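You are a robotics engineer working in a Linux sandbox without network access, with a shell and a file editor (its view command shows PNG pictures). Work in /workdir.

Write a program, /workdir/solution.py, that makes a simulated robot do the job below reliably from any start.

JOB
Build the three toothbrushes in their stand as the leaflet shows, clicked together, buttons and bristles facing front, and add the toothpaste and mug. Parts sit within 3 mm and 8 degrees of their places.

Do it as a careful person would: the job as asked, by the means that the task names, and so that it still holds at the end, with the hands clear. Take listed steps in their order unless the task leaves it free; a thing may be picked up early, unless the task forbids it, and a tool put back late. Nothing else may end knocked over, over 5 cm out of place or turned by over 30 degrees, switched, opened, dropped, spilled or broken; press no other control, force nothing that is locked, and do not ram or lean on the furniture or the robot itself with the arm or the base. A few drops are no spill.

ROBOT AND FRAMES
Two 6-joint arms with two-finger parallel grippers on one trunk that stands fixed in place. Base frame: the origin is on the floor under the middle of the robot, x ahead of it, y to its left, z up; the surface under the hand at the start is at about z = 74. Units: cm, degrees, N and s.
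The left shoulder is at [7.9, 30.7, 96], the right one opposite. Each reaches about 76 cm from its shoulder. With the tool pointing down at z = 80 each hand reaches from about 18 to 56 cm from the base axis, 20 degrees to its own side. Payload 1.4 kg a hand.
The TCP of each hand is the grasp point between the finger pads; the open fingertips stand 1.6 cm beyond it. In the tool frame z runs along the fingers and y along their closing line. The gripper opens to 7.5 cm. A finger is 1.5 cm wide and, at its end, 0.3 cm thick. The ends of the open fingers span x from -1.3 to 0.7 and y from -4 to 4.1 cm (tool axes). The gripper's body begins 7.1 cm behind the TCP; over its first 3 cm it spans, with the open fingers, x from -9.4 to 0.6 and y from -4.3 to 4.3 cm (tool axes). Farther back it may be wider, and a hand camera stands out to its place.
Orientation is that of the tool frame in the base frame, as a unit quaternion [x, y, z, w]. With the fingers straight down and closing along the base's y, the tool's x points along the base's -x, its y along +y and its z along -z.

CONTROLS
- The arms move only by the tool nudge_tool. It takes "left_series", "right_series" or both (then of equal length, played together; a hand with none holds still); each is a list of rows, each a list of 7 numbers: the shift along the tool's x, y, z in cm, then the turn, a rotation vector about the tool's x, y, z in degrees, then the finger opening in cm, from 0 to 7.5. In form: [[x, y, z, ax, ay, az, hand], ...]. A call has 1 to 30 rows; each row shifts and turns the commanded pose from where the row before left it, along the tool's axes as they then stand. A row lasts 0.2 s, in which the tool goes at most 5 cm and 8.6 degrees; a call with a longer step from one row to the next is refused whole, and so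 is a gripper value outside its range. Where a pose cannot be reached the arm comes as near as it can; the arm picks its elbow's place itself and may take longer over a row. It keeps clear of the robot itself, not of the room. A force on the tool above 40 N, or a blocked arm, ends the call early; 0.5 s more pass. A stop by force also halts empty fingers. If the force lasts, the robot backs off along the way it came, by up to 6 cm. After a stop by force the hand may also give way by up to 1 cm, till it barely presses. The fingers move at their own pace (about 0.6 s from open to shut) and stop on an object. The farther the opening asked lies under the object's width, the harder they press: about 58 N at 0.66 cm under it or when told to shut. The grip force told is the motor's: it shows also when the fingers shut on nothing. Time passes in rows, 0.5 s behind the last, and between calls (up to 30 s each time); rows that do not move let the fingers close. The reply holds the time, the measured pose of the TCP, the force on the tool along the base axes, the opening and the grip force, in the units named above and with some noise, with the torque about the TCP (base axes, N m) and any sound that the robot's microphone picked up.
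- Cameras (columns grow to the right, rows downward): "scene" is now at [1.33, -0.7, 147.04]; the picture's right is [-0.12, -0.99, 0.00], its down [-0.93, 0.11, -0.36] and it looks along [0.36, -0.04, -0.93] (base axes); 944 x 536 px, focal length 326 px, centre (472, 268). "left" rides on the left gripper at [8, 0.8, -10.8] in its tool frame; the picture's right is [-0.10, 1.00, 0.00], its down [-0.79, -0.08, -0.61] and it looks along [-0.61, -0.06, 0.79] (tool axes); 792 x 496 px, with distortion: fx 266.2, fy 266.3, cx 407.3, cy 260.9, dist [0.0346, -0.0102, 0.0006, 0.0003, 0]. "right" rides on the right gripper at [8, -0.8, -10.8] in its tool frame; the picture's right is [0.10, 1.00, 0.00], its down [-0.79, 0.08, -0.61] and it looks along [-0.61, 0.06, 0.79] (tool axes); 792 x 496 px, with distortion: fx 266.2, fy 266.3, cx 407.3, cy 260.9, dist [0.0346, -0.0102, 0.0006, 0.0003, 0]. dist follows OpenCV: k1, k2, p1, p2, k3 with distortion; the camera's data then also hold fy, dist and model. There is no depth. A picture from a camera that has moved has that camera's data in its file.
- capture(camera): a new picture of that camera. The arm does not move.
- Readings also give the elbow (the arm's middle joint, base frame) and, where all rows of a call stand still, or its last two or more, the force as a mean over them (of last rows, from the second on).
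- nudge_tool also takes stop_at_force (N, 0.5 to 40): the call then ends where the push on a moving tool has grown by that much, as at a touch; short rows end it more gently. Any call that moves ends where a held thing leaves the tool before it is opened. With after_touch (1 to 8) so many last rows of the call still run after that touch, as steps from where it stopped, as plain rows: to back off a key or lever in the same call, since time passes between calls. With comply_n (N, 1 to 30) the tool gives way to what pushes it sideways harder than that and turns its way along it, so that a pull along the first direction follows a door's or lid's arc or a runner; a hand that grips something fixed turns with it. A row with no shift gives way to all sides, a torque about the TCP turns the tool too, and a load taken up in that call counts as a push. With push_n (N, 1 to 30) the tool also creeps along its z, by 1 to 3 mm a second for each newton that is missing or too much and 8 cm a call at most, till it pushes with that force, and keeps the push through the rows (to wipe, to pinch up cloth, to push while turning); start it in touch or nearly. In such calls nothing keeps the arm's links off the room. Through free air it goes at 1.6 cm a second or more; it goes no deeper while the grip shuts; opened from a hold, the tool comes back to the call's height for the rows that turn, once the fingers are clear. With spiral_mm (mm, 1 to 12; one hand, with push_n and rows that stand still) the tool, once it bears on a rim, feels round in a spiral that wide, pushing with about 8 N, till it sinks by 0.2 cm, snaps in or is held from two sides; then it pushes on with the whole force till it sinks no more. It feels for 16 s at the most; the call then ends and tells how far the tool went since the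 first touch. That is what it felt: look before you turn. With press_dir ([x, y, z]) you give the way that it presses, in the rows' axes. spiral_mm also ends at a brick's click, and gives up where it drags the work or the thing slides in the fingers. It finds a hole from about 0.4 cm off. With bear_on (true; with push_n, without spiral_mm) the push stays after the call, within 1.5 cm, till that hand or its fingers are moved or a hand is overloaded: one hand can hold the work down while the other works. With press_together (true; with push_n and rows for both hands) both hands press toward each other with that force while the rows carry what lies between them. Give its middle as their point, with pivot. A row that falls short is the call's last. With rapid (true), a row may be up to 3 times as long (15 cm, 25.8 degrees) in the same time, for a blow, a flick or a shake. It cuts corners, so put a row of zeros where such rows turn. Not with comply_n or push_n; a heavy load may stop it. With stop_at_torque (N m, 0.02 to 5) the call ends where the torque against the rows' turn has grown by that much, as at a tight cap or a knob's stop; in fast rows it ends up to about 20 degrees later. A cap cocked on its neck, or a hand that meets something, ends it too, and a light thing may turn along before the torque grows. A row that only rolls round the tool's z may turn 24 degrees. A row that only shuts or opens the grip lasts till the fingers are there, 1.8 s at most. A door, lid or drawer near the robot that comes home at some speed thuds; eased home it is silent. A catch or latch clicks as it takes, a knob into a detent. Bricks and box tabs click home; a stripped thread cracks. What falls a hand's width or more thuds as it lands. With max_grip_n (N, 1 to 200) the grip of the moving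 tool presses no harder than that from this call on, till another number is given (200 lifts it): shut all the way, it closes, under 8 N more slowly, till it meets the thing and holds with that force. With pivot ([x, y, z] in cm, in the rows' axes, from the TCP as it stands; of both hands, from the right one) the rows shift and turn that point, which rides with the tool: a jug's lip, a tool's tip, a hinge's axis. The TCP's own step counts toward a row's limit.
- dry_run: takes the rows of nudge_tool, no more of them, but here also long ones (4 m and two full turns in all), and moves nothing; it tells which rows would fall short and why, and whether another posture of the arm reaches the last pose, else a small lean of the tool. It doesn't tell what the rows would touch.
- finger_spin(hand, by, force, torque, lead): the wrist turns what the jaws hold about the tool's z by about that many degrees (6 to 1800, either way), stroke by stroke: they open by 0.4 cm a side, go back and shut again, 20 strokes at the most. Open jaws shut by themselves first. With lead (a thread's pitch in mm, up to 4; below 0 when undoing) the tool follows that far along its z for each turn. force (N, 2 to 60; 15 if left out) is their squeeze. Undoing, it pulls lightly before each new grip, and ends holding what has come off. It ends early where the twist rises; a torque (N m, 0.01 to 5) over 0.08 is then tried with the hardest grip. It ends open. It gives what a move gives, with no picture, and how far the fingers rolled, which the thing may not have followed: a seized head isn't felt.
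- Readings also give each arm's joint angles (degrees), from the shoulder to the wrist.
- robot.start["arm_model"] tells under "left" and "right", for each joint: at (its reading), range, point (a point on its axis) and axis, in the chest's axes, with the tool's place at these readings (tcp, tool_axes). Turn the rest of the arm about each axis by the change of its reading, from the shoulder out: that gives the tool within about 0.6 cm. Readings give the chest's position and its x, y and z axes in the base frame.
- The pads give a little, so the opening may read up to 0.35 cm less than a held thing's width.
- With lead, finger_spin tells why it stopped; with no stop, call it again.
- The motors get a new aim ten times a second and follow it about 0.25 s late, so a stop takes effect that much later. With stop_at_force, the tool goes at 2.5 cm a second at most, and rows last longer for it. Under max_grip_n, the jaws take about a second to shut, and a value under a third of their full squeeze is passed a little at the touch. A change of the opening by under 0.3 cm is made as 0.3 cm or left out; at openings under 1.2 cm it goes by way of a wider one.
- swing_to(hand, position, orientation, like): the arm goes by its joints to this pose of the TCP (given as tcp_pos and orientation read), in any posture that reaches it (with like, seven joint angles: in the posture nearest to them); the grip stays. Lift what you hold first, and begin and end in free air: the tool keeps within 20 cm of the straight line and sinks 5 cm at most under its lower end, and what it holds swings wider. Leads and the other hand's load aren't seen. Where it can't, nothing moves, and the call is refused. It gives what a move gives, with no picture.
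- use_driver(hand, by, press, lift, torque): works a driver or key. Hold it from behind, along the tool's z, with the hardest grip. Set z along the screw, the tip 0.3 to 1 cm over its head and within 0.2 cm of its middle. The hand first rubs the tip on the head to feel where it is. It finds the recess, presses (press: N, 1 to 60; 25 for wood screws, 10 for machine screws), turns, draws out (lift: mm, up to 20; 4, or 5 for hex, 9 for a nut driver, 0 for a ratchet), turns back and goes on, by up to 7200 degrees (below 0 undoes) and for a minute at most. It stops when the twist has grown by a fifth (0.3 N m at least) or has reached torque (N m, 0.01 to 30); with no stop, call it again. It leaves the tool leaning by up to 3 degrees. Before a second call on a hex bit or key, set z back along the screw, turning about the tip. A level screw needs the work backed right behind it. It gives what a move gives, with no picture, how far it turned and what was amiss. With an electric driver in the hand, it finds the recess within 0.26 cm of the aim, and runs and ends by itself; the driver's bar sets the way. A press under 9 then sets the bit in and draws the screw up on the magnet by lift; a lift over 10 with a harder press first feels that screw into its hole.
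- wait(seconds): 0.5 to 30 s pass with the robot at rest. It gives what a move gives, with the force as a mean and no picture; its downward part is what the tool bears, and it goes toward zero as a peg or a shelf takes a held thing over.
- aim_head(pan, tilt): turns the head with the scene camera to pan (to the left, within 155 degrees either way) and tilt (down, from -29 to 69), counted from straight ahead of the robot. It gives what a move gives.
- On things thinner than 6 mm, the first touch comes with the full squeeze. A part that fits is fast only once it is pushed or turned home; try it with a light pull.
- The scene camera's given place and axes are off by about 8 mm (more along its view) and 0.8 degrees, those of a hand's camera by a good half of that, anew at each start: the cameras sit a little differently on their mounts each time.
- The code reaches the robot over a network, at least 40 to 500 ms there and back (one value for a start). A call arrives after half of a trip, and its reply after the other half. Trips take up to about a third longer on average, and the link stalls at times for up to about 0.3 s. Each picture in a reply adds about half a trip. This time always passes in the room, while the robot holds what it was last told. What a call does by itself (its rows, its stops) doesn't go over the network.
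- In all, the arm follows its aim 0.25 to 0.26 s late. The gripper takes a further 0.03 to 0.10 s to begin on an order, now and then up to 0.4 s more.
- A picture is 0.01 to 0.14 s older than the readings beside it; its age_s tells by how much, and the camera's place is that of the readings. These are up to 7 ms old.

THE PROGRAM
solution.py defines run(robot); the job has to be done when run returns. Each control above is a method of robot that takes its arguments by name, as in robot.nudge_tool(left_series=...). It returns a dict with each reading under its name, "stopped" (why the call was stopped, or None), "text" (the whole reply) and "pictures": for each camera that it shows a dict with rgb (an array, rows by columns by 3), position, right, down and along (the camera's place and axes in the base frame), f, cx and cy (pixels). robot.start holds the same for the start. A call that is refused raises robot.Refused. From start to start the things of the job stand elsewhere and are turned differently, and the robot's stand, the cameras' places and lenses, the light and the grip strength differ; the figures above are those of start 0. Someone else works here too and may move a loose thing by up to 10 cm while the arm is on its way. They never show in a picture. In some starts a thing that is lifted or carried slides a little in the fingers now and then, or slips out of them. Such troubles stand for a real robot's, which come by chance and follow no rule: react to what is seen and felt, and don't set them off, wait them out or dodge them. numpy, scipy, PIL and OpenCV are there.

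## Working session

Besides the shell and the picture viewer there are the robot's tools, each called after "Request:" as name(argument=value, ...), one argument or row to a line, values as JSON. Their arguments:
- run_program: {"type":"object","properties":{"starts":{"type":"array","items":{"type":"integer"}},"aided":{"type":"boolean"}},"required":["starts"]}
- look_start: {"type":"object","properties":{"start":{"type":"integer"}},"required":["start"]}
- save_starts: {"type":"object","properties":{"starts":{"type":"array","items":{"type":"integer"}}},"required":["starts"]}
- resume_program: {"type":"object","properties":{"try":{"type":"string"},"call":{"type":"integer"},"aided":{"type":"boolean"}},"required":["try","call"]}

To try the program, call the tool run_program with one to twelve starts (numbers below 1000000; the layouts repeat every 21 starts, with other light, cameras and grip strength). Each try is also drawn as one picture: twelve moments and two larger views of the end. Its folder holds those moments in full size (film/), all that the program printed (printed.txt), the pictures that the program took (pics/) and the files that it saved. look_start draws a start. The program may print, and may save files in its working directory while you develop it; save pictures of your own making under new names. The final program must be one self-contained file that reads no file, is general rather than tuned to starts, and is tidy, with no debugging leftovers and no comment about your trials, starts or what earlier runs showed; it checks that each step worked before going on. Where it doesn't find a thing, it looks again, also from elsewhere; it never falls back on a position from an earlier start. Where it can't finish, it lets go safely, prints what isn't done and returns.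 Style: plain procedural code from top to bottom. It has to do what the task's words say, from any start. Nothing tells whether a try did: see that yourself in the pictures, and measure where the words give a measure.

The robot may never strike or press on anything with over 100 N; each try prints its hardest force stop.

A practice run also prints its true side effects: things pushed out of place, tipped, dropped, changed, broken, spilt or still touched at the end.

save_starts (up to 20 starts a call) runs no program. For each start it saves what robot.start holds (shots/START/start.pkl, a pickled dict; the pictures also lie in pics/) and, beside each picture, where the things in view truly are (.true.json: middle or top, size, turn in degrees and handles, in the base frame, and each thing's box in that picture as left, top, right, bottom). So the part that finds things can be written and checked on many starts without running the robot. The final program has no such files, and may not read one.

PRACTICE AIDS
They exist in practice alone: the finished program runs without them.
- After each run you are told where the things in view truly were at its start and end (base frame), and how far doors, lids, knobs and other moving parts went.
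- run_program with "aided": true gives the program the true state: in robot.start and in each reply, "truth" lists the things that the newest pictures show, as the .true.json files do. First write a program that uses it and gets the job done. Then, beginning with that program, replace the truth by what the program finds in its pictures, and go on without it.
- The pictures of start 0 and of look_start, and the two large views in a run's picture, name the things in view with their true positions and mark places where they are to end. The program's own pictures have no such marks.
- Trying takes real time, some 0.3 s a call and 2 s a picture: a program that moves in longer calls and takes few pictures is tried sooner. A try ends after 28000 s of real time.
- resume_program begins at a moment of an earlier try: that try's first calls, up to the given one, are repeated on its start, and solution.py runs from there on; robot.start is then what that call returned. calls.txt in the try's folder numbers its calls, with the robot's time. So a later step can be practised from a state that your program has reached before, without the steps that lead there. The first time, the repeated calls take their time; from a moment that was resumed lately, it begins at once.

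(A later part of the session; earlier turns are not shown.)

```bash
cd /workdir/dev; cat src/60_plan.py src/61_legs.py
```

```text
# ---------------------------------------------------------------- planning

def hand_balls(opening):
    """Balls (x, y, z, radius) that fill the hand and its camera, in the tool frame."""
    balls = []
    for z, back, thickness, count in ((1.3, -1.0, 0.6, 2), (0.4, -1.7, 0.6, 3), (-0.6, -2.5, 0.7, 3),
                                      (-1.8, -3.8, 1.2, 4), (-3.2, -5.2, 2.0, 4), (-4.7, -6.8, 2.5, 4),
                                      (-6.3, -8.5, 2.7, 5)):
        for share in np.linspace(0, 1, count):
            radius = max(thickness * (1 - 0.45 * share) / 2, 0.3)
            x = (0.55 - radius) * (1 - share) + (back + radius) * share
            balls += [(x, side * (opening / 2 + radius), z, radius) for side in (1, -1)]
    balls += [(x, y, -8.8, 1.9) for x in (-7.8, -5.5, -3.3, -1.0) for y in (-3.1, -1, 1, 3.1)]
    balls += [(-4.4, 0, z, 3.4) for z in (-12.5, -16, -19.5)]
    return np.array(balls + [(8, 0, -10.9, 2.3), (5.5, 0, -12, 1.6), (3, 0, -12.8, 1.5), (0.5, 0, -13, 1.5)])


def load_balls(arm):
    thing, held = arm["load"]
    x, y, length, radius = SIZES[thing["kind"]]
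    radius += max(x, y)
    heights = np.linspace(radius * 0.6, length - radius * 0.6, 7)
    return np.c_[carry(held, np.outer(heights, [0, 0, 1])), np.full(7, radius)]


def body_gap(arm, elbow, points):
    """How far points of a hand are from the shelf and from their own upper arm."""
    shoulder = ARM_BASE[arm["hand"]]
    along = unit(elbow[:, None, :3, 3] - shoulder)
    nearest = shoulder + along * np.clip(((points - shoulder) * along).sum(-1, keepdims=True), 0, UPPER_ARM)
    return np.minimum(norm(points - np.clip(points, *SHELF), axis=-1), norm(points - nearest, axis=-1) - UPPER_ARM_RADIUS)


def clearance(arm, joints, balls, things):
    """For each set of joint readings, how far each ball and the arm stay from the table, the robot and the things."""
    elbow, knuckle, wrist, tool = base_error(arm, arm["model"]) @ links(arm["hand"], joints + arm["model"][:6])
    limbs = [knuckle + share * (elbow - knuckle) for share in (0, 0.2, 0.4)] + [(knuckle + wrist) / 2]
    hand = carry(tool @ motion(arm["model"][12:]), balls[:, :3])
    points = np.concatenate([hand, np.stack(limbs, 1)[..., :3, 3], carry(wrist, [[4, 0, 0], [7.2, 0, 0]])], axis=1)
    gaps = np.minimum(points[..., 2] - TABLE, norm(points[..., :2], axis=-1) - TRUNK_RADIUS)
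    gaps[:, :len(balls)] = np.minimum(gaps[:, :len(balls)], body_gap(arm, elbow, hand))
    for thing in things:
        gaps = np.minimum(gaps, gap_to(thing, points))
    return gaps - np.r_[balls[:, 3], [4.5] * 4, [3.2] * 2]


def least_gap(world, arm, joints, opening):
    """For each set of joint readings, how near the arm, its hand and its load come to anything."""
    balls, things = hand_balls(max(opening, arm["width"])), others(world)
    if arm["load"]:
        balls, things = np.r_[balls, load_balls(arm)], others(world, arm["load"][0])
    return clearance(arm, joints, balls, things).min(1)


def way_points(arm, goal):
    """Joint readings that a way may pass through: over and beside its start, its middle and its goal."""
    anchors = np.linspace(arm["joints"], goal, 3)
    sideways = [(0, 0), *((5 * x, 5 * y) for x in (-1, 0, 1) for y in (-1, 0, 1) if x or y), (-12, 0), (0, 12), (0, -12)]
    offsets = [(*side, height) for side in sideways for height in (0, 3, 7, 12, 19)]
    beside = joints_for(arm, shift(offsets)[:, None] @ tool_at(arm, anchors))
    raised = anchors + np.outer((8, 16, 28, 44), [0, -1, 0, 1, 0, 0])[:, None]
    return np.r_[beside[joint_room(beside) > 3], np.clip(raised, JOINT_RANGE[0] + 3, JOINT_RANGE[1] - 3).reshape(-1, 6)]


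def danger(gaps, wanted):
    """What each cm of a way costs on top of its length, where it leaves less room than is wanted."""
    return 5 * np.maximum(1 - gaps / wanted, 0) ** 2 + 40 * np.maximum(0.8 - gaps, 0) ** 2


def route(world, arm, goal, opening, wanted):
    """A short way to a set of joint readings that keeps clear of everything and carries a load low.

    Returns joint readings along it and the gap at each. The legs between way points are first
    only estimated, and measured when they come to lie on the best way.
    """
    nodes = np.r_[[arm["joints"], goal], way_points(arm, goal)]
    gaps = least_gap(world, arm, nodes, opening)
    kept = (gaps > min(gaps[:2].min(), 1.5)) | (np.arange(len(nodes)) < 2)
    nodes, risks = nodes[kept], danger(gaps[kept], wanted)
    marks = carry(tool_at(arm, nodes), [[0, 0, 0], WRIST_CENTRE, arm["mount"][:3, 3]])
    lengths = norm(marks[:, None] - marks, axis=-1).max(-1)
    heights = (marks[:, 0, 2] - TABLE) * bool(arm["load"]) / 50
    plain = 4 + lengths * (1 + heights[:, None] + heights)
    costs, legs = 1.15 * plain + 1.5 * (risks[:, None] + risks), {}
    while True:
        before, way = dijkstra(costs, indices=1, return_predecessors=True)[1], [0]
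        while way[-1] != 1:
            way.append(before[way[-1]])
        unmeasured = [leg for leg in zip(way, way[1:]) if leg not in legs]
        if not unmeasured:
            return [np.concatenate(pieces) for pieces in zip(*(legs[leg] for leg in zip(way, way[1:])))]
        for start, end in unmeasured:
            joints = np.linspace(nodes[start], nodes[end], 3 + int(lengths[start, end] / 1.2))
            gaps = least_gap(world, arm, joints, opening)
            legs[start, end] = joints, gaps
            costs[end, start] = plain[start, end] + lengths[start, end] * danger(gaps, wanted).mean()
def standing_grips(thing):
    """The ways to hold a standing part, in its own frame.

    Each has the tool's pose, a pose clear of the part to come from, the part's width between the
    fingers, an opening and a cost. A flat hand holds with its very tips, and a brush head higher
    up, to keep off the table. Held by its edges, the tube swings too easily to be seated well.
    """
    _, _, height, radius = SIZES[thing["kind"]]
    turns = {"tube": (0, 180, 90, -90), "head": (-90, 90)}.get(thing["kind"], range(-180, 180, 15))
    turn, pitch = np.reshape(np.meshgrid(turns, PITCHES), (2, -1))
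    level = thing["grip"] + (thing["kind"] == "head") * 1.6 * ramp(pitch, 54, 62)
    tool = hand_pose(np.outer(level, [0, 0, 1]), turn, pitch) @ shift(np.outer(ramp(pitch, 44, 54), [0, 0, -0.9]))
    clear = np.where(pitch[:, None, None] < 50, lifted(tool, height - thing["grip"] + 2.8),
                     lifted(tool, 1.5) @ shift([0, 0, -radius - 3.5]))
    by_edges = (thing["kind"] == "tube") & (abs(turn) == 90)
    return dict(tool=tool, clear=clear, width=thing["width"] + 2.9 * by_edges, cost=2.0 * by_edges,
                opening=np.minimum(thing["width"] + 1.8 + 3.3 * by_edges, 7.3), seat_cost=10.0 * by_edges)


def underside(thing):
    """The direction in a fallen part's own frame, as a turn about its axis, that points down."""
    return np.degrees(np.arctan2(-thing["pose"][2, 1], -thing["pose"][2, 0]))


def fallen_grips(thing):
    """The ways to hold a part that lies on its side, with the fingertips just over what it lies on.

    The low pitches are the ones that can stand it up. A short part may also be held by its ends.
    """
    _, _, length, radius = SIZES[thing["kind"]]
    choices = [(level, pitch, roll, spare) for level in FALLEN_GRIPS[thing["kind"]] for pitch in FALLEN_PITCHES
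               for roll in (0, 180) for spare in (1, 2)]
    choices += [(length / 2, 90, roll, 1.6) for roll in (90, -90) if length < 5.5]
    level, pitch, roll, spare = np.transpose(choices)
    tool = hand_pose(np.outer(level, [0, 0, 1]), 0, pitch) @ spin(2, roll)
    tip_depth = 1.6 * tool[:, 0, 2] + np.maximum(0.35 * tool[:, 0, 0], -0.79 * tool[:, 0, 0])
    back = np.clip((tip_depth - radius + 0.25) / tool[:, 0, 2], 0, 1.5)
    tool = spin(2, underside(thing)) @ tool @ shift(np.outer(back, [0, 0, -1]))
    by_ends = abs(roll) == 90
    width = np.where(by_ends, length, 2 * radius - 0.2 * (thing["kind"] == "head"))
    return dict(tool=tool, clear=tool @ shift([0, 0, -radius - 4]), width=width, opening=np.minimum(width + spare, 7.3),
                cost=((level - 0.45 * length) / 3) ** 2 + 0.5 * (2 - spare) + 2.0 * by_ends)


def grip_costs(world, thing, poses, grips, rise, left_out=None):
    """How awkward it is to hold a part at poses and lift it, by (pose, arm, grip); infinite if impossible.

    What counts: nearness to things and to the joints' ends, a view that another part blocks,
    and likeness to a try that has failed.
    """
    if len(poses) > 100:
        return np.concatenate([grip_costs(world, thing, some, grips, rise) for some in np.array_split(poses, 16)])
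    tools, things = poses[:, None] @ grips["tool"], others(world, thing, left_out)
    pitches = np.degrees(np.arcsin(np.clip(-tools[..., 2, 0], -1, 1)))
    feet, middles = poses[:, None, :3, 3] + [0, 0, 1], (tools + poses[:, None])[..., :3, 3] / 2
    costs = np.full((len(poses), len(world["arms"]), len(grips["tool"])), np.inf)
    for number, arm in enumerate(world["arms"]):
        joints, clear = joints_for(arm, tools), joints_for(arm, poses[:, None] @ grips["clear"])
        room = np.min([joint_room(joints), joint_room(clear), joint_room(joints_for(arm, lifted(tools, rise)))], 0)
        gaps = np.full(room.shape, -1.0)
        for opening in set(grips["opening"]):
            chosen, balls = (room > 3) & (grips["opening"] == opening), hand_balls(opening)
            each = np.minimum(clearance(arm, joints[chosen], balls, things),
                              clearance(arm, clear[chosen], balls, things) - 0.4)
            each[:, np.flatnonzero(balls[:, 2] > 0)] *= 2.5
            gaps[chosen] = each.min(1)
        near, far = ((poses[:, None] @ grips[name] @ arm["mount"])[..., :3, 3] for name in ("tool", "clear"))
        rays = np.concatenate([np.linspace(eye, target, 7)[1:-1] for eye, target in ((near, middles), (near, feet), (far, middles))])
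        sight = np.min([gap_to(other, rays).min(0) for other in things if other["kind"] in PARTS], 0, initial=1)
        cost = (3 * np.maximum(1.3 - gaps, 0) ** 2 + 3 * np.maximum(1 - room / 16, 0) ** 2 + 6 * ramp(sight, 1, -1) ** 2
                + ((pitches - 20) / 28) ** 2 + (joints[..., 4] / 70) ** 2 + (joints[..., 5] / 130) ** 2)
        for hand, tool in thing["misses"]:
            unlike = (norm(((tools - tool) * [2, 2, 2, 0.25])[..., :3, :], axis=(-2, -1))) ** 2
            cost += 3 * np.exp(-unlike) * (hand == arm["hand"])
        costs[:, number] = np.where((gaps > 0.1) & arm["ready"], cost, np.inf)
    return costs


def free_spots(world, thing, on_side):
    """Poses in which a part can be set down on the table, well away from everything."""
    _, _, length, radius = SIZES[thing["kind"]]
    places = table_grid((26, 63), (-48, 49), 6.0).reshape(-1, 3)
    gaps = np.min([gap_to(other, places + [0, 0, 0.5]) for other in others(world, thing)], axis=0)
    places = places[on_table(world, places, 6 + 4 * on_side) & (gaps > 3.5 + (length / 2 if on_side else radius))]
    if on_side:
        return (lying(thing, places[:, None], np.arange(0, 360, 15)) @ spin(2, -90 - underside(thing))).reshape(-1, 4, 4)
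    return upright(places[:, None], np.arange(0, 360, 15)).reshape(-1, 4, 4)


def spot_costs(world, thing, spots, grips):
    """The costs of the grips at spots on the table, the nearer spots being better."""
    ways = norm(spots[:, :2, 3] - thing["pose"][:2, 3], axis=1)
    return grip_costs(world, thing, spots, grips, LIFT) + ways[:, None, None] / 60


def take_costs(world, thing, grips):
    base = base_of(world, thing) if at_seat(world, thing) else None
    return grip_costs(world, thing, thing["pose"][None], grips, LIFT, base)[0] + grips["cost"]


def seat_costs(world, thing, grips):
    """The turns that a part may have in its seat, and the costs of the grips there."""
    spins = spin(2, np.arange(0, 360, TURN_PERIOD.get(thing["kind"], 15)))
    goals = lifted(seat_of(world, thing), thing["release"] - thing["home"]) @ spins
    costs = grip_costs(world, thing, goals, grips, thing["hover"] + 0.8 - thing["release"], base_of(world, thing))
    return spins, costs + grips["seat_cost"]


def cheapest(world, total, grips):
    """The leg with the least of costs given by (goal, arm, grip), or None."""
    if not np.isfinite(total).any():
        return None
    goal, arm, grip = np.unravel_index(total.argmin(), total.shape)
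    return dict({name: values[grip] for name, values in grips.items()}, arm=world["arms"][arm], goal=goal, cost=total.min())


def plan_leg(world, thing):
    """The next carry of a part, or None if there is no way.

    A standing part goes to its seat and a fallen one to a spot where it can stand; where no single
    grip does that well, it is first set down somewhere else.
    """
    if fallen(thing):
        grips, goals = fallen_grips(thing), free_spots(world, thing, False)
        put = spot_costs(world, thing, goals, grips)
    else:
        grips = standing_grips(thing)
        goals, put = seat_costs(world, thing, grips)
    take, onward, direct = take_costs(world, thing, grips), put.min(0, initial=np.inf), len(goals)
    if (take + onward).min() > take.min() + onward.min() + RELAY_COST:
        spots = free_spots(world, thing, fallen(thing))
        rest = spot_costs(world, thing, spots, grips)
        for _ in range(2):
            stay = (rest + onward + grips["cost"]).min((1, 2), keepdims=True) + RELAY_COST
            onward = np.minimum(onward, (rest + stay).min(0, initial=np.inf))
        goals, put = np.r_[goals, spots], np.r_[put, rest + stay]
    leg = cheapest(world, take + put, grips)
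    return leg and dict(leg, to_seat=leg["goal"] < direct and not fallen(thing), goal=goals[leg["goal"]])


def plan_early_leg(world, thing):
    """A carry to a free spot for a part that the finished brushes would hem in, or None."""
    built = dict(world, things=[dict(other, pose=seat_of(world, other)) if "hole" in other else other
                                for other in world["things"]])
    grips = standing_grips(thing)
    take = take_costs(world, thing, grips)
    if take_costs(built, thing, grips).min() <= take.min() + RELAY_COST:
        return None
    spots, onward = free_spots(world, thing, False), seat_costs(built, thing, grips)[1].min(0) + grips["cost"]
    stay = (grip_costs(built, thing, spots, grips, LIFT) + onward).min((1, 2), keepdims=True)
    leg = cheapest(world, take + spot_costs(world, thing, spots, grips) + stay, grips)
    return leg and dict(leg, to_seat=False, goal=spots[leg["goal"]])


def best_order(world, parts):
    """The cost and the order in which standing parts are least in each other's way."""
    options = [(np.inf if parts else 0, [])]
    for thing in parts:
        grips = standing_grips(thing)
        take, put = take_costs(world, thing, grips), seat_costs(world, thing, grips)[1]
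        cost = min((take + put).min(), take.min() + put.min() + 1.5 * RELAY_COST, 100)
        pose, thing["pose"] = thing["pose"], seat_of(world, thing)
        later, order = best_order(world, [other for other in parts if other is not thing])
        thing["pose"] = pose
        options.append((cost + later, [thing, *order]))
    return min(options, key=lambda option: option[0])
```

```bash
cd /workdir/dev; cat src/80_work.py src/90_run.py
```

```text
# ---------------------------------------------------------------- taking a part

def pinch_height(held):
    """How far over its foot a part is between the finger pads."""
    return carry(inv(held), [[0, 0, 0.4]])[0, 2]


def shape_in_hand(thing, held):
    """A held part's shape: the tube gives between the fingers."""
    if thing["kind"] != "tube":
        return thing["shape"]
    squeeze = inv(held) @ np.diag([1, TUBE_SQUEEZE, 1, 1]) @ held
    return [solid(carry(squeeze, piece["points"]), piece["colour"]) for piece in thing["shape"]]


def see_load(world, arm, view):
    """Measures how the part sits in the hand. Returns whether it is still there.

    A part that fits badly may have slid down or swung between the pads; that is believed only as
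    far as the picture settles it.
    """
    thing, held = arm["load"]
    if arm["width"] < 0.4:
        return False
    blockers = [*in_the_way(world, view, thing), (view["tool"], shadow_shape(arm["width"]))]
    pose, shape, yaw = view["tool"] @ held, shape_in_hand(thing, held), 1 if thing["kind"] in ("motor", "tube") else 0.01
    frame = pose @ shift([0, 0, pinch_height(held)]) @ spin(2, yaw_of(inv(held) @ spin(2, 90)) - 90)
    best, spread = fit(view, shape, pose, [0.05, 0.15, 0.06, 2, 0.4, yaw], 0.6, blockers, frame), np.array(SLIP_SPREAD)
    for drop, swing in SLIPS * int(best["share"] < 0.88):
        slipped = lifted(frame, -drop) @ spin(1, swing)
        seen = fit(view, shape, slipped @ inv(frame) @ pose, spread, 1.0, blockers, slipped)
        if seen["count"]:
            step, doubt = step_between(frame, seen["pose"] @ inv(pose) @ frame), narrowed(spread, seen)
            seen["share"] -= 0.1 + 0.02 * drop + 0.007 * abs(step[4]) * doubt[4]
            if seen["share"] > best["share"] and doubt[2] < 0.16 and (frame[:3, :3] @ step[:3])[2] < 0.4:
                best = seen
    if best["share"] > 0.35:
        arm["load"] = (thing, inv(view["tool"]) @ best["pose"])
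    return True


def reach_for(world, thing, leg):
    """Brings the open fingers around a part, by sight. Returns the last picture, or None if that failed."""
    arm, expected = leg["arm"], thing["pose"]
    arm["leg"] = leg
    if not travel(world, arm, joints_for(arm, expected @ leg["clear"]), leg["opening"], settle=True):
        return None
    view = look(arm)
    if thing["pegged"]:
        see_board(world, view)
    if not see_part(world, view, thing, 2.0):
        thing["rough"] = True
        relocate(world, view, thing)
        return None
    if norm((thing["pose"] - expected)[:3, 3]) > 2:
        return None
    way = [thing["pose"] @ leg["clear"]]
    for allowed in (1, 1, 1.5, 2.5):
        if not slide(arm, [*way, lifted(thing["pose"], -0.15 * fallen(thing)) @ leg["tool"]]):
            break
        view, way = look(arm), []
        if not see_part(world, view, thing, 0.6) and not see_part(world, view, thing, 1.5):
            break
        miss = step_between(lifted(thing["pose"], -0.15 * fallen(thing)) @ leg["tool"], view["tool"])
        if norm(miss[:3]) < 0.25 * allowed and norm(miss[3:]) < 3 * allowed:
            return view
    let_go(arm)
    return None


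def take(world, thing, leg):
    """Grips a part and lifts it. Returns whether it is in the hand."""
    arm, view = leg["arm"], reach_for(world, thing, leg)
    if view is None:
        return False
    set_fingers(arm, 0, thing["force"])
    if fallen(thing):
        gripped = 0.65 * leg["width"] - 0.2 < arm["width"] < leg["width"] + 0.6
    else:
        gripped = abs(arm["width"] + 0.1 - leg["width"]) < 0.45
    if not gripped:
        thing["rough"] = not thing["pegged"]
        let_go(arm)
        return False
    held = inv(view["tool"]) @ thing["pose"]
    arm["load"] = (thing, shift([0, -carry(held, [[0, 0, pinch_height(held)]])[0, 1], 0]) @ held)
    thing["pegged"] = thing["clicked"] = arm["clicked"] = False
    slide(arm, [lifted(tool_at(arm), LIFT)], 1.0, False)
    if not see_load(world, arm, look(arm)):
        give_up_load(arm)
        return False
    short = LIFT - (tool_at(arm) @ arm["load"][1] - thing["pose"])[2, 3]
    if short > 1.1:
        slide(arm, [lifted(tool_at(arm), short + 0.3)], 1.0, False)
    return True


def let_go(arm):
    """Opens the fingers and draws the hand clear of the part."""
    tool, leg = tool_at(arm), arm["leg"]
    play(arm, [arm["aim"]] * 3, leg["opening"])
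    if arm["adrift"]:
        play(arm, arm["aim"] + tremor(np.linspace(3, 0, 7)))
        arm["lag"] = arm["aim"] - arm["joints"]
    arm["load"] = None
    slide(arm, [tool, tool @ inv(leg["tool"]) @ leg["clear"]], 1.5, False)


def give_up_load(arm):
    """Draws the hand up after a part has slipped out of it; the part has to be found again."""
    arm["load"][0].update(pose=None, last_seen=tool_at(arm)[:3, 3], stalls=0)
    arm["load"] = None
    slide(arm, [lifted(tool_at(arm), 5)], 1.5, False)


# ---------------------------------------------------------------- putting a part in its place

def see_seat(world, arm, view):
    """Where the held part's seat is as a hand's picture shows it, by the stand and the part below; or None."""
    thing, held = arm["load"]
    stand, base, seat = world["stand"], base_of(world, thing), seat_of(world, thing)
    load = (view["tool"] @ held, thing["shape"])
    frame, spread = shift(carry(seat, [[0, 0, thing["rim"] - thing["home"]]])[0]), np.array([0.3, 0.3, 0.2, 0.3, 0.3, 0.4])
    seen = fit(view, stand["shape"], stand["pose"], spread, 1.0, [load, *in_the_way(world, view, thing, stand)], frame)
    error = np.eye(4)
    if seen["share"] > 0.55:
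        error, spread = seen["pose"] @ inv(stand["pose"]), narrowed(spread, seen)
    if base is not None:
        pose = error @ seat_of(world, base)
        below = fit(view, base["shape"], pose, np.hypot(spread, [0.1, 0.1, 0.03, 0.3, 0.3, 1.5]), 0.3 + 2 * spread[:2].max(),
                    [load, *in_the_way(world, view, thing, base)], error @ frame)
        if below["share"] > 0.45:
            return shift(((below["pose"] @ inv(pose) - np.eye(4)) @ error @ frame)[:3, 3]) @ error @ seat
    return error @ seat if seen["share"] > 0.55 else None


def follow_stand(world, arm, view):
    """Looks for a stand that has shifted in a hand's picture, and gives it its new pose."""
    stand, (thing, held) = world["stand"], arm["load"]
    blockers = [(view["tool"] @ held, thing["shape"]), *in_the_way(world, view, thing, stand)]
    seen = fit(view, stand["shape"], stand["pose"], [1.5, 1.5, 0.2, 0.3, 0.3, 3], 3.0, blockers)
    if seen["share"] > 0.6 and seen["count"] > 60:
        move_slab(world, stand, upright([*seen["pose"][:2, 3], TABLE], yaw_of(seen["pose"])))


def foot_over(arm, seat):
    """The held part's foot beside its seat's axis (x, y) and over the table (z)."""
    thing, held = arm["load"]
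    return (inv(seat) @ tool_at(arm) @ held)[:3, 3] + [0, 0, thing["home"]]


def tool_for(arm, seat, height):
    """The tool's pose that has the held part's foot on its seat's axis at a height over the table."""
    thing, held = arm["load"]
    return seat @ shift([0, 0, height - thing["home"]]) @ inv(held)


def can_seat(world, arm, seat):
    """Whether the hand has room to bring the part home as it now sits in the fingers."""
    thing = arm["load"][0]
    joints = joints_for(arm, tool_for(arm, seat, thing["release"])[None])
    gaps = clearance(arm, joints, hand_balls(arm["width"]), others(world, thing, base_of(world, thing), world["stand"]))
    return joint_room(joints)[0] > 0 and gaps.min() > 0


def line_up(world, arm, turn, known):
    """Brings the held part close over its seat. Returns the seat's pose, or None if that failed.

    A seat that is out of view is taken to be where it is known to be, if it is.
    """
    thing, seats = arm["load"][0], []
    for number in range(2):
        view = look(arm)
        if not see_load(world, arm, view):
            return None
        seat = see_seat(world, arm, view)
        if seat is None or norm((seat - seat_of(world, thing))[:2, 3]) > 1.5:
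            follow_stand(world, arm, view)
            seat = see_seat(world, arm, view)
        known = known if seat is None else seat @ turn
        if known is None or not can_seat(world, arm, seat_of(world, thing) @ turn):
            return None
        seats.append(known)
        if number == 0 and not slide(arm, [tool_for(arm, known, thing["hover"])]):
            return None
    return seats[1] @ motion(0.4 * step_between(seats[1], seats[0]))


def creep(arm, seat):
    """Lowers the held part under a light push for as long as it gives way. Returns where its foot ends.

    The tube would swing under a push, so it is only lowered.
    """
    thing = arm["load"][0]
    height = thing["rim"]
    if thing["kind"] == "tube":
        sink(arm, tool_for(arm, seat, height - 1))
        return foot_over(arm, seat)
    for _ in range(3):
        sink(arm, tool_for(arm, seat, height - 0.3), 1.5)
        before, height = height, foot_over(arm, seat)[2]
        if not thing["rim"] - DEEP < height < before - 0.2 or arm["clicked"] or arm["adrift"]:
            break
    return foot_over(arm, seat)


def press_home(arm, seat):
    """Pushes the held part straight down, harder each time, until it snaps in. Returns whether it did."""
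    home, newton = joints_for(arm, tool_for(arm, seat, arm["load"][0]["home"])) + arm["lag"], give(arm, 1)
    play(arm, np.linspace(arm["aim"], home + 3 * newton, 7)[1:])
    for push in PUSHES:
        if not arm["clicked"]:
            forces = np.linspace(3, push, 5)
            play(arm, home + np.outer([*forces, *forces[::-1]], newton), rapid=True)
    if not arm["adrift"]:
        play(arm, np.linspace(arm["aim"], home, 4)[1:])
    return arm["clicked"]


def try_spot(arm, seat, offset):
    """Lowers the held part at one spot over its seat and, if it goes in there, brings it home. Returns whether it did."""
    thing = arm["load"][0]
    guess = shift(spin(2, yaw_of(tool_at(arm) @ FINGERS_DOWN))[:3, :2] @ offset) @ seat
    way = [lifted(tool_at(arm), thing["hover"] - foot_over(arm, seat)[2]), tool_for(arm, guess, thing["hover"])]
    if not slide(arm, way) or arm["width"] < 0.4:
        return False
    foot = creep(arm, guess)
    beside = norm(foot[:2]) > 0.9 or (thing["kind"] == "head" and foot[2] < thing["rim"] - DEEP)
    if arm["width"] < 0.4 or ((foot[2] > thing["entered"] or beside) and not arm["clicked"]):
        return False
    found = guess @ shift([*foot[:2] / 3, 0])
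    if thing["kind"] in PEG_ROWS:
        return press_home(arm, found)
    sink(arm, tool_for(arm, found, thing["release"]), 0.5)
    return foot_over(arm, seat)[2] < thing["release"] + 0.55


def insert(world, thing, leg):
    """Carries the held part to its seat and puts it in. Returns the seat as this arm saw it, or None if that failed.

    The tube swings in the fingers when it meets the rim, so it is lined up anew each time. If it
    meets the rim lower than expected, it is nearer to the camera than it seemed, and is led ahead.
    """
    arm, is_tube, seat, lead = leg["arm"], thing["kind"] == "tube", None, 0
    over = tool_for(arm, seat_of(world, thing) @ leg["goal"], thing["hover"] + 1.3)
    if not travel(world, arm, joints_for(arm, over), settle=True):
        return None
    for offsets in TUBE_FEELS if is_tube else FEELS:
        seat = line_up(world, arm, leg["goal"], seat)
        if seat is None:
            return None
        for offset in offsets:
            if try_spot(arm, seat, offset + [lead, 0]):
                return seat
            if arm["width"] < 0.4:
                return None
            if arm["adrift"]:
                break
        lead = is_tube * np.clip(thing["rim"] - 0.08 - foot_over(arm, seat)[2], -0.3, 0.3)
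        slide(arm, [lifted(tool_at(arm), thing["hover"] + 1 - foot_over(arm, seat)[2])], 1.0)
        if arm["adrift"]:
            anchor(arm)
    return None


def set_down(world, arm, spot):
    """Lowers the held part onto the table. Returns whether it got there."""
    thing = arm["load"][0]
    arrived = travel(world, arm, joints_for(arm, lifted(spot, 2.0) @ inv(arm["load"][1])), settle=True)
    if not arrived or not see_load(world, arm, look(arm)):
        return False
    held = arm["load"][1]
    slide(arm, [lifted(spot, 0.6) @ inv(held)])
    sink(arm, lifted(spot, -0.25) @ inv(held))
    pose, was_down = tool_at(arm) @ held, fallen(thing)
    if tilt_of(spot) > 45:
        thing.update(pose=pose, rough=True)
    else:
        thing.update(pose=upright([*pose[:2, 3], TABLE], yaw_of(pose)), yaw_doubt=180 if was_down else 2)
    return arm["width"] > 0.4


def put_aside(world, arm):
    """Sets the held part down on a free spot that the hand reaches with its present grip, or else where it came from."""
    thing, leg = arm["load"][0], arm["leg"]
    for _ in range(3):
        tool, spots = inv(arm["load"][1]), free_spots(world, thing, fallen(thing))
        grip = dict(tool=tool[None], clear=(tool @ inv(leg["tool"]) @ leg["clear"])[None], opening=np.array([leg["opening"]]))
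        costs = grip_costs(world, thing, spots, grip, LIFT)[:, list(SIDE).index(arm["hand"]), 0]
        costs += norm(spots[:, :3, 3] - tool_at(arm)[:3, 3], axis=1) / 20
        spot = spots[costs.argmin()] if np.isfinite(costs).any() else thing["pose"]
        if set_down(world, arm, spot) or arm["width"] < 0.4:
            return
        thing["misses"].append((arm["hand"], spot @ tool))


def sits_right(world, thing):
    """Whether a part is all the way down in its seat, rightly turned, and has clicked if it has to."""
    step = step_between(seat_of(world, thing), thing["pose"])
    turned = thing["kind"] == "tube" and (thing["yaw_doubt"] > 6 or abs(wrap(step[5], 180)) > 5.5)
    return at_seat(world, thing) and (thing["clicked"] if thing["kind"] in PEG_ROWS else step[2] < 0.5 and not turned)


def see_home(world, arm, thing, error):
    """Checks by sight that a part that was let go in its seat has come to rest there.

    error is how far off this arm saw the seat.
    """
    view = look(arm)
    view.update(pose=inv(error) @ view["pose"], robot=[(inv(error) @ pose, shape) for pose, shape in view["robot"]])
    thing["yaw_doubt"] = 4
    there = in_sleeve(world, view, thing) if thing["kind"] == "battery" else see_part(world, view, thing, 0.8)
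    thing["rough"] = not there
    return there and sits_right(world, thing)


def do_leg(world, thing, leg):
    """Takes a part and brings it to its seat or to a spot on the table. Returns whether that got anywhere."""
    arm, start = leg["arm"], thing["pose"]
    make_room(world, arm)
    if not take(world, thing, leg):
        thing["misses"].append((arm["hand"], start @ leg["tool"]))
        return False
    survey(world)
    goal = seat_of(world, thing) @ leg["goal"] if leg["to_seat"] else leg["goal"]
    seat = insert(world, thing, leg) if leg["to_seat"] else None
    done = seat is not None if leg["to_seat"] else set_down(world, arm, goal)
    if not done and arm["width"] > 0.4:
        thing["misses"].append((arm["hand"], goal @ leg["tool"]))
        put_aside(world, arm)
    if not done and arm["width"] < 0.4:
        give_up_load(arm)
        return True
    let_go(arm)
    if seat is not None:
        thing.update(pose=seat_of(world, thing) @ leg["goal"], clicked=arm["clicked"])
        thing["placed"] = thing["clicked"] or see_home(world, arm, thing, seat @ inv(thing["pose"]))
    return done
# ---------------------------------------------------------------- the job

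def is_due(world, thing):
    """Whether the parts that come before this one in its brush are in place."""
    return all(other["placed"] for other in world["parts"]
               if other.get("hole") == thing.get("hole") and other["home"] < thing["home"])


def next_part(world):
    """The part to work on: one that is lost or has fallen, or else one of the leaflet's earliest open step.

    Before the brushes grow tall, the parts of the last step are made sure to stay within reach.
    """
    todo = [thing for thing in world["parts"]
            if not thing["placed"] and thing["tries"] < MOST_TRIES and thing["stalls"] < MOST_STALLS]
    upset = [thing for thing in todo if thing["pose"] is None or thing["rough"] or fallen(thing)]
    for thing in upset:
        if thing["stalls"] < 2:
            return thing
    for kinds in STEPS:
        for thing in todo:
            if "motor" in kinds and not thing["reachable"] and thing["stalls"] < 2:
                return thing
        due = [thing for thing in todo if thing["kind"] in kinds and is_due(world, thing)]
        due = [thing for thing in due if thing["stalls"] == min(other["stalls"] for other in due)]
        if due:
            return next((thing for thing in due if any(thing is other for other in upset)), None) or best_order(world, due)[1][0]
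    return None


def work_on(world, thing):
    """Does what a part needs next: finding, a closer look or a carry. Returns whether that got anywhere."""
    if thing["pose"] is None:
        return search(world, thing)
    if thing["rough"]:
        return inspect(world, thing)
    if thing["kind"] in TURN_PERIOD and thing["yaw_doubt"] >= 6 and not fallen(thing):
        return find_turn(world, thing)
    if sits_right(world, thing):
        thing["placed"] = True
        return True
    if not thing["reachable"] and not fallen(thing):
        leg = plan_early_leg(world, thing)
        thing["reachable"] = leg is None or thing["stalls"] > 1
        return thing["reachable"] or do_leg(world, thing, leg)
    leg = plan_leg(world, thing)
    return leg is not None and do_leg(world, thing, leg)


def get_ready(world):
    """Clears the head's view, finds the things and measures the arms. Returns whether the job can begin."""
    for arm in world["arms"]:
        glide(arm, [PARKED[arm["hand"]]])
    for pan, tilt in ((0, 55), (0, 63), (20, 55), (-20, 55)):
        world["robot"].aim_head(pan=pan, tilt=tilt)
        if first_survey(world, scene_view(world)):
            break
    else:
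        return False
    for arm in world["arms"]:
        calibrate(world, arm)
        make_room(world)
    return any(arm["ready"] for arm in world["arms"])


def work_through(world):
    """Works on one part after another. A step that breaks off counts as one that got nowhere."""
    while True:
        survey(world)
        thing = next_part(world)
        if thing is None:
            return
        thing["tries"] += 1
        try:
            thing["stalls"] += not work_on(world, thing)
        except (world["robot"].Refused, ValueError) as trouble:
            print(f"A step with the {name_of(thing)} broke off: {trouble}")
            thing["stalls"] += 1
            for arm in world["arms"]:
                if arm["load"]:
                    put_aside(world, arm)
                    let_go(arm)


def name_of(thing):
    return f"{thing.get('hole', '')} {thing['kind']}".strip()


def run(robot):
    """Does the job, and then goes over it once more with the arms out of the head's view."""
    world = new_world(robot)
    ready = get_ready(world)
    for _ in range(2 * ready):
        work_through(world)
        make_room(world)
    left = [name_of(thing) for thing in world["parts"] if not thing["placed"]]
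    print("Not in place: " + ", ".join(left) if left else "All parts are in place.")
```

```bash
cd /workdir/dev; cat src/70_sight.py src/75_survey.py
```

```text
# ---------------------------------------------------------------- the hands' cameras

def travel(world, arm, goal, opening=None, settle=False):
    """Moves to a set of joint readings, around whatever is in the way. Returns whether it got there.

    The arm slows down near things, and settles before it enters a narrow place. After a stop it
    tries a way with more room.
    """
    opening = arm["opening"] if opening is None else opening
    for wanted in (3.5, 6, 9):
        if arm["adrift"]:
            anchor(arm)
        way, gaps = route(world, arm, goal, opening, wanted)
        strides = np.clip(minimum_filter1d(gaps, 5), 1, 3 if arm["load"] else 4)
        halt = np.flatnonzero(gaps > 2.5).max(initial=0) * (gaps[-1] < 1.5)
        if halt and not glide(arm, way[:halt], strides[:halt], opening, True):
            continue
        if glide(arm, way[halt:], strides[halt:], opening, settle):
            return True
    return False


def make_room(world, working=None):
    """Parks the arms, but for one that is to work."""
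    for arm in world["arms"]:
        if arm is not working and abs(arm["joints"] - PARKED[arm["hand"]]).max() > 4:
            travel(world, arm, PARKED[arm["hand"]])


def look(arm):
    """A picture of a hand's camera, placed by the arm's model."""
    picture = arm["robot"].capture(camera=arm["hand"])["pictures"][arm["hand"]]
    arm["joints"] = solve_joints(arm["hand"], camera_pose(picture) @ inv(arm["told_mount"]))
    view = make_view(picture, tool_at(arm) @ arm["mount"])
    view.update(wood=arm["wood"], tool=tool_at(arm), robot=[(tool_at(arm), hand_shape(arm["width"]))])
    return view


def camera_spread(arm, joints):
    """How unsure the model leaves the camera's pose, along the camera's axes."""
    camera = tool_at(arm, joints) @ arm["mount"]
    rows = slopes(lambda model: step_between(camera, tool_at(arm, joints, model) @ arm["mount"]), arm["model"])[1]
    return np.sqrt(((rows @ arm["doubt"]) * rows).sum(-1))


def see_stand(world, arm, view):
    """Fits the stand to a hand's picture. Each good fit is kept for the arm's model."""
    stand = world["stand"]
    blockers = in_the_way(world, view, stand, world["block"], world["leaflet"])
    spread = 1.5 * camera_spread(arm, arm["joints"]) + np.repeat([0.3, 0.5], 3)
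    search = spread[:2].max() + np.radians(spread[3:5].max()) * norm(stand["pose"][:3, 3] - view["pose"][:3, 3])
    best = dict(share=0)
    for depth, roll in ((0, 0), (0, 1), (0, -1), (1, 0), (-1, 0), (1, 1), (-1, -1), (1, -1), (-1, 1)):
        guess = view["pose"] @ motion(spread * [0, 0, depth, 0, 0, roll]) @ inv(view["pose"]) @ stand["pose"]
        seen = fit(view, stand["shape"], guess, spread, search, blockers, view["pose"])
        best = max(best, seen, key=lambda result: result["share"])
        if best["share"] > 0.72:
            break
    if best["share"] < 0.5 or best["count"] < 40:
        return None
    scatter = inv(best["firm"] + np.diag(0.1 / spread ** 2)) + np.diag(np.repeat([0.06, 0.12], 3) ** 2)
    camera = stand["pose"] @ inv(best["pose"]) @ view["pose"]
    arm["sights"].append((arm["joints"], camera, np.linalg.cholesky(inv(scatter)).T))
    return best["pose"]


def refit_model(arm):
    """Fits the arm's errors to all the pictures of the stand that its camera has taken."""
    joints, cameras, weights = map(np.array, zip(*arm["sights"]))

    def misses(model):
        steps = step_between(cameras, tool_at(arm, joints, model) @ arm["mount"])
        return np.r_[np.einsum("nij,nj->ni", weights, steps).ravel(), model / MODEL_SPREAD]

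    solution = least_squares(misses, arm["model"], loss="soft_l1", f_scale=2)
    arm["model"], arm["doubt"] = solution.x, inv(solution.jac.T @ solution.jac)


def refit_mount(arm, views):
    """Finds where the camera sits on the hand, from the fingers in its pictures."""
    for search in (1.3, 0):
        firm, pull = np.diag([6.0] * 3), 6.0 * (arm["mount"] - arm["told_mount"])[:3, 3]
        for view in views:
            seen = fit(dict(view, pose=arm["mount"]), view["robot"][0][1], np.eye(4), [1] * 3 + [0.001] * 3, search)
            if seen["share"] > 0.7:
                firm, pull = firm + seen["firm"][:3, :3], pull + seen["firm"][:3, :3] @ seen["pose"][:3, 3]
        arm["mount"] = shift(-np.linalg.solve(firm, pull)) @ arm["mount"]


def outlooks(arm, target, points):
    """Joint readings, over the arm's part of the table, at which its camera has the points in view."""
    side = SIDE[arm["hand"]]
    heading, reach, height, turn, pitch = np.reshape(np.meshgrid(
        range(-60, 21, 16), (26, 34, 42, 50, 58), (88, 94, 100, 106), (-40, -20, 0, 20, 40), (0, 15, 30, 45)), (5, -1))
    angle = np.radians(side * heading)
    places = np.c_[ARM_BASE[arm["hand"]][:2] + reach[:, None] * np.c_[np.cos(angle), np.sin(angle)], height]
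    tools = hand_pose(places, np.degrees(np.arctan2(*(target[:2] - places[:, :2]).T[::-1])) + turn, pitch)
    local = carry(inv(tools @ arm["mount"]), points)
    across, down = np.moveaxis(local[..., :2] / np.maximum(local[..., 2:], 0.01), -1, 0)
    in_view = (abs(across) < 1.2) & (down > -0.8) & (down < -0.05 + 0.3 * np.maximum(abs(across) - 0.3, 0))
    joints = joints_for(arm, tools)
    chosen = (joint_room(joints) > 12) & (abs(joints[:, 0]) < 62) & (in_view.mean(1) > 0.75)
    return joints[chosen], norm(local[chosen], axis=-1).mean(1)


def calibrate(world, arm):
    """Looks at the stand from several sides, to learn where this arm's hand and camera truly are."""
    stand, views, woods = world["stand"]["pose"], [], []
    points = carry(stand, box(np.linspace(-16, 16, 5), (-4, 4), (STAND_TOP,)))
    for number in range(12):
        joints, distances = outlooks(arm, stand[:3, 3], points)
        spread = camera_spread(arm, joints)
        doubt = norm(spread * np.repeat([1, 0.25], 3), axis=1)
        spare = clearance(arm, joints, hand_balls(7.5), others(world)).min(1) - 2.5 - 1.5 * doubt
        worth = np.log(doubt) - distances / (50 if arm["sights"] else 10) + 3 * np.minimum(spare, 0)
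        for view in views:
            worth -= np.exp(-(norm(joints - view["joints"], axis=1) / 25) ** 2)
        travel(world, arm, joints[worth.argmax()], (5.5, 2.5)[number % 2])
        view = look(arm)
        woods.append(wood_colour(view))
        view["joints"], view["wood"] = arm["joints"], np.nanmedian(woods, axis=0)
        arm["wood"] = view["wood"]
        views.append(view)
        if see_stand(world, arm, view) is not None:
            refit_model(arm)
        if len(arm["sights"]) >= 7:
            break
    if len(arm["sights"]) >= 4:
        refit_mount(arm, views)
        refit_model(arm)
        arm["ready"] = True
# ---------------------------------------------------------------- keeping track of things

def move_slab(world, slab, pose):
    """Gives the stand, the board or the block a new pose, along with the parts on it."""
    for thing in world["parts"]:
        if thing["pose"] is not None and dict(stand=thing["placed"], board=thing["pegged"]).get(slab["kind"]):
            thing["pose"] = pose @ inv(slab["pose"]) @ thing["pose"]
    slab["pose"] = pose


def gone(world, view, thing):
    """Whether the head's picture has a thing's place in plain view, and the thing isn't there."""
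    whole = outline(view, thing["shape"], thing["pose"], (), 1.5)
    line = outline(view, thing["shape"], thing["pose"], in_the_way(world, view, thing), 1.5)
    if len(line["points"]) < max(8, 0.7 * len(whole["points"])):
        return False
    return sweep(view, line, 4, 1, 1.2)[1] < 0.22


def relocate(world, view, thing):
    """Looks all over a picture for a part that isn't where it was. Returns whether it is found."""
    pose = find_loose(world, view, thing)
    if pose is not None:
        thing.update(pose=pose, rough=True)
    return pose is not None


def survey(world):
    """Checks with the head's camera that everything is still in its place, and looks for what is not."""
    view, held = scene_view(world), [arm["load"][0] for arm in world["arms"] if arm["load"]]
    lost = [thing for thing in others(world, world["leaflet"], *held) if not thing["rough"] and gone(world, view, thing)]
    if not lost:
        return
    make_room(world)
    view = scene_view(world)
    for thing in lost:
        if not gone(world, view, thing):
            continue
        if thing["kind"] in PARTS:
            thing.update(placed=False, rough=True)
            relocate(world, view, thing)
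        elif (pose := find_slab(view, thing, others(world, thing, *world["parts"]))) is not None:
            turn = wrap(yaw_of(pose) - yaw_of(thing["pose"]), 180)
            move_slab(world, thing, upright(pose[:3, 3], yaw_of(thing["pose"]) + turn))


def in_sleeve(world, view, battery):
    """Whether a hand's picture shows a battery all the way down in its sleeve: the mouth filled, and no green over it."""
    sleeve = base_of(world, battery)
    blockers = in_the_way(world, view, sleeve, battery)
    body = fit(view, sleeve["shape"][:2], seat_of(world, sleeve), [0.3, 0.3, 0.12, 0.3, 0.3, 0.01], 1.0, blockers)
    mouth = fit(view, sleeve["shape"][2:], body["pose"], [0.03, 0.03, 0.03, 0.3, 0.3, 0.01], 0, blockers)
    return (body["share"] > 0.45 and 0 < mouth["share"] < 0.87
            and colour_along(view, body["pose"], (5.7, 6.4), battery["colour"]) < 0.5)


def search(world, thing):
    """Looks for a part whose place is unknown: with the head, then with the hands, place by place.

    A battery that was last seen near its sleeve may have dropped into it.
    """
    seat = seat_of(world, thing)
    if thing["kind"] == "battery" and norm(thing["last_seen"][:2] - seat[:2, 3]) < 4:
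        view = look_at(world, thing, seat[:3, 3] + [0, 0, 4.5], 5, (15, 30, 45), [])
        if view is not None and in_sleeve(world, view, thing):
            thing.update(pose=seat, rough=False)
            return True
    make_room(world)
    if relocate(world, scene_view(world), thing):
        return True
    places = table_grid((36, 61), (-45, 46), 22.0).reshape(-1, 3)
    for place in sorted(places, key=lambda place: norm(place - thing["last_seen"])):
        view = look_at(world, thing, place, 22, (0, 15, 30, 45), [], (0, 60, -60)[thing["stalls"] % 3])
        if view is not None and relocate(world, view, thing):
            return True
    return False


def look_at(world, thing, point, distance, pitches, views, heading=None):
    """A hand's picture of a point from a side that the views haven't had, or along a heading; or None."""
    turn, pitch = np.reshape(np.meshgrid(range(-180, 180, 15), pitches), (2, -1))
    tool = hand_pose(np.zeros(3), turn, pitch) @ shift([0, 0, -distance])
    grips = dict(tool=tool, clear=tool, opening=np.full(len(turn), 7.3))
    costs = grip_costs(world, thing, shift([point]), grips, 0)
    for number, arm in enumerate(world["arms"]):
        for view in views:
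            unlike = norm(unit((tool @ arm["mount"])[:, :3, 3]) - unit(view["pose"][:3, 3] - point), axis=1)
            costs[0, number] += 6 * np.exp(-(unlike / 0.7) ** 2) + (view["hand"] != arm["hand"])
    if heading is not None:
        costs += (wrap(turn - heading) / 25) ** 2
    leg = cheapest(world, costs, grips)
    if leg is None:
        return None
    make_room(world, leg["arm"])
    travel(world, leg["arm"], joints_for(leg["arm"], shift(point) @ leg["tool"]), leg["opening"])
    return dict(look(leg["arm"]), hand=leg["arm"]["hand"])


def fit_views(world, views, thing, pose):
    """Fits a part to pictures from several sides at once. Returns how well it fits, and its pose."""
    spread = np.array([1.0, 1.0, 0.8, 8, 8, 8] if tilt_of(pose) > 1 else [1.0, 1.0, 0.8, 3, 3, 0.01])
    prior, camera_doubt = np.diag(spread ** -2), np.diag(np.repeat([0.12, 0.5], 3) ** 2)
    for search in (2.0, 0.7):
        frame, firm, pull = shift(middle_of(thing, pose)), prior, np.zeros(6)
        fits = [fit(view, thing["shape"], pose, spread, search, in_the_way(world, view, thing), frame) for view in views]
        for seen in fits:
            if seen["share"] > 0.35:
                trust = inv(np.eye(6) + seen["firm"] @ camera_doubt)
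                firm = firm + trust @ seen["firm"]
                pull = pull + trust @ (seen["firm"] + prior) @ step_between(frame, seen["pose"] @ inv(pose) @ frame)
        pose = frame @ motion(np.linalg.solve(firm, pull)) @ inv(frame) @ pose
    fits = [fit(view, thing["shape"], pose, [0.15, 0.15, 0.15, 1, 1, 1], 0.3, in_the_way(world, view, thing), frame)
            for view in views]
    return np.mean([seen["share"] * shows_colour(world, view, thing, pose) for view, seen in zip(views, fits)]), pose


def come_to_rest(world, thing, pose):
    """A measured pose, set onto what the part stands or lies on if it is nearly there."""
    on_side, middle = tilt_of(pose) > 12, middle_of(thing, pose)
    if not on_side:
        pose = upright(middle - [0, 0, SIZES[thing["kind"]][2] / 2], yaw_of(pose))
    gaps = (middle[2] - SIZES[thing["kind"]][3] if on_side else pose[2, 3]) - TABLE - floors_at(world, thing, middle)
    gap = min(gaps, key=abs)
    return lifted(pose, -gap) if abs(gap) < 0.6 and (not on_side or abs(tilt_of(pose) - 90) < 7) else pose


def inspect(world, thing):
    """Looks at a part from two sides to learn just how it stands or lies. Returns whether it is there."""
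    views, before = [], thing["pose"]
    guesses = [before] + [seat_of(world, thing)] * int(norm((before - seat_of(world, thing))[:2, 3]) < 8)
    for _ in range(2):
        view = look_at(world, thing, middle_of(thing), 6 + SIZES[thing["kind"]][2] / 2, (0, 15, 30, 45, 55), views)
        if view is None:
            break
        views.append(view)
        guesses += [pose for pose in guess_poses(world, view, thing) if norm((pose - before)[:2, 3]) < 18][:5]
    rolls = (0, 90, 180, 270) if thing["kind"] == "head" else (0,)
    fits = [fit_views(world, views, thing, pose @ spin(2, roll)) for pose in guesses for roll in rolls if views]
    share, pose = max(fits, key=lambda result: result[0], default=(0, None))
    if share < 0.35:
        thing.update(pose=None, last_seen=before[:3, 3], pegged=False)
        return False
    if thing["pegged"] and norm((pose - before)[:3, 3]) < 1:
        thing.update(pose=before, rough=False)
    else:
        thing.update(pose=come_to_rest(world, thing, pose), rough=False, pegged=False, yaw_doubt=180)
    return True


def see_turn(world, view, thing):
    """Which way a standing part faces, by its button, bristles or crimp in a hand's picture.

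    Returns the turn and its doubt, or None.
    """
    blockers, body, mark = in_the_way(world, view, thing), thing["shape"][:-1], thing["shape"][-1:]
    if thing["kind"] == "tube":
        body, mark = mark, body
    pose = fit(view, body, thing["pose"], [0.4, 0.4, 0.12, 0.3, 0.3, 0.01], 1.0, blockers)["pose"]
    best = (0.3, None)
    for turned in pose @ spin(2, np.arange(0, TURN_PERIOD[thing["kind"]], 8)):
        line = outline(view, mark, turned, [*blockers, (pose, body)], 1.5)
        if len(line["points"]) > 20:
            best = max(best, (sweep(view, line, 1)[1], turned), key=lambda option: option[0])
    if best[1] is None:
        return None
    spread = np.array([0.1, 0.1, 0.12, 0.3, 0.3, 8])
    seen = fit(view, thing["shape"], best[1], spread, 0, blockers)
    return (yaw_of(seen["pose"]), 1 + 2 * narrowed(spread, seen)[5]) if seen["share"] > 0.55 else None


def find_turn(world, thing):
    """Looks at a standing part from one side after another until its turn is known. Returns whether it is."""
    kind, place, views, readings = thing["kind"], thing["pose"][:3, 3], [], []
    while thing["yaw_doubt"] > 3 and len(views) < 6:
        facing = yaw_of(thing["pose"]) + 90 if readings and kind == "motor" else None
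        view = look_at(world, thing, place + [0, 0, MARK_HEIGHTS[kind]], 5,
                       (0, 15, 30, 45, 55) if kind == "tube" else (15, 25, 35, 45, 55), views, facing)
        if view is None:
            break
        views.append(view)
        readings += filter(None, [see_turn(world, view, thing)])
        for yaw, _ in readings:
            offsets, doubts = wrap(np.array(readings)[:, 0] - yaw, TURN_PERIOD[kind]), np.array(readings)[:, 1]
            weights = (abs(offsets) < 10) / doubts ** 2
            if weights.sum() ** -0.5 < thing["yaw_doubt"]:
                thing.update(pose=upright(place, yaw + offsets @ weights / weights.sum()), yaw_doubt=weights.sum() ** -0.5)
    return thing["yaw_doubt"] < 6


def see_part(world, view, thing, search):
    """Fits a part that stands or lies near its known pose to a hand's picture. Returns whether it is there.

    Its size in the picture tells little about its distance, so a fit that leaves its height counts less.
    """
    yaw = 3 if fallen(thing) else min(thing["yaw_doubt"], 10) if thing["kind"] in TURN_PERIOD else 0.01
    blockers, best = in_the_way(world, view, thing), dict(share=0.55)
    for reach, height in ((0, 0.12), (search, 0.12), (search, 0.02)):
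        spread = np.array([search / 3, search / 3, height, 0.3, 0.3, yaw])
        seen = fit(view, thing["shape"], thing["pose"], spread, reach, blockers, shift(middle_of(thing)))
        seen["share"] -= max(abs((seen["pose"] - thing["pose"])[2, 3]) - 0.3, 0)
        if seen["share"] > best["share"] and shows_colour(world, view, thing, seen["pose"]):
            best = dict(seen, doubt=1 + 2 * narrowed(spread, seen)[5])
    if "pose" in best:
        thing.update(pose=best["pose"], yaw_doubt=min(thing["yaw_doubt"], best["doubt"]))
    return "pose" in best


def shows_colour(world, view, thing, pose):
    """Whether a picture has a part's colour where that would be in view with the part at a pose."""
    own = [piece for piece in thing["shape"] if piece["colour"] == thing["colour"]]
    rest = [piece for piece in thing["shape"] if piece["colour"] != thing["colour"]]
    points = np.concatenate([np.linspace(piece["middle"], piece["points"][::3], 5, endpoint=False) for piece in own], 1)
    points = carry(pose, points.reshape(-1, 3))
    pixels, blockers = project(view, points), [(pose, rest), *in_the_way(world, view, thing)]
    shown = in_picture(view, pixels) & ~hidden(view["pose"][:3, 3], points, blockers)
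    return likeness(sample(view["rgb"], pixels[None]), thing["colour"], view["wood"])[0] @ shown > 0.2 * shown.sum()


def see_board(world, view):
    """Sharpens the board's pose, and with it the turn that its parts share."""
    board = world["board"]
    seen = fit(view, board["shape"], board["pose"], [0.7, 0.7, 0.2, 0.3, 0.3, 2], 1.5, in_the_way(world, view))
    if seen["share"] > 0.5 and seen["count"] > 50:
        board["pose"] = upright([*seen["pose"][:2, 3], TABLE], yaw_of(seen["pose"]))
        for thing in world["parts"]:
            if thing["pegged"] and thing["pose"] is not None:
                thing["pose"] = min(pegs_of(board["pose"], thing["kind"]), key=lambda peg: norm((peg - thing["pose"])[:3, 3]))
```

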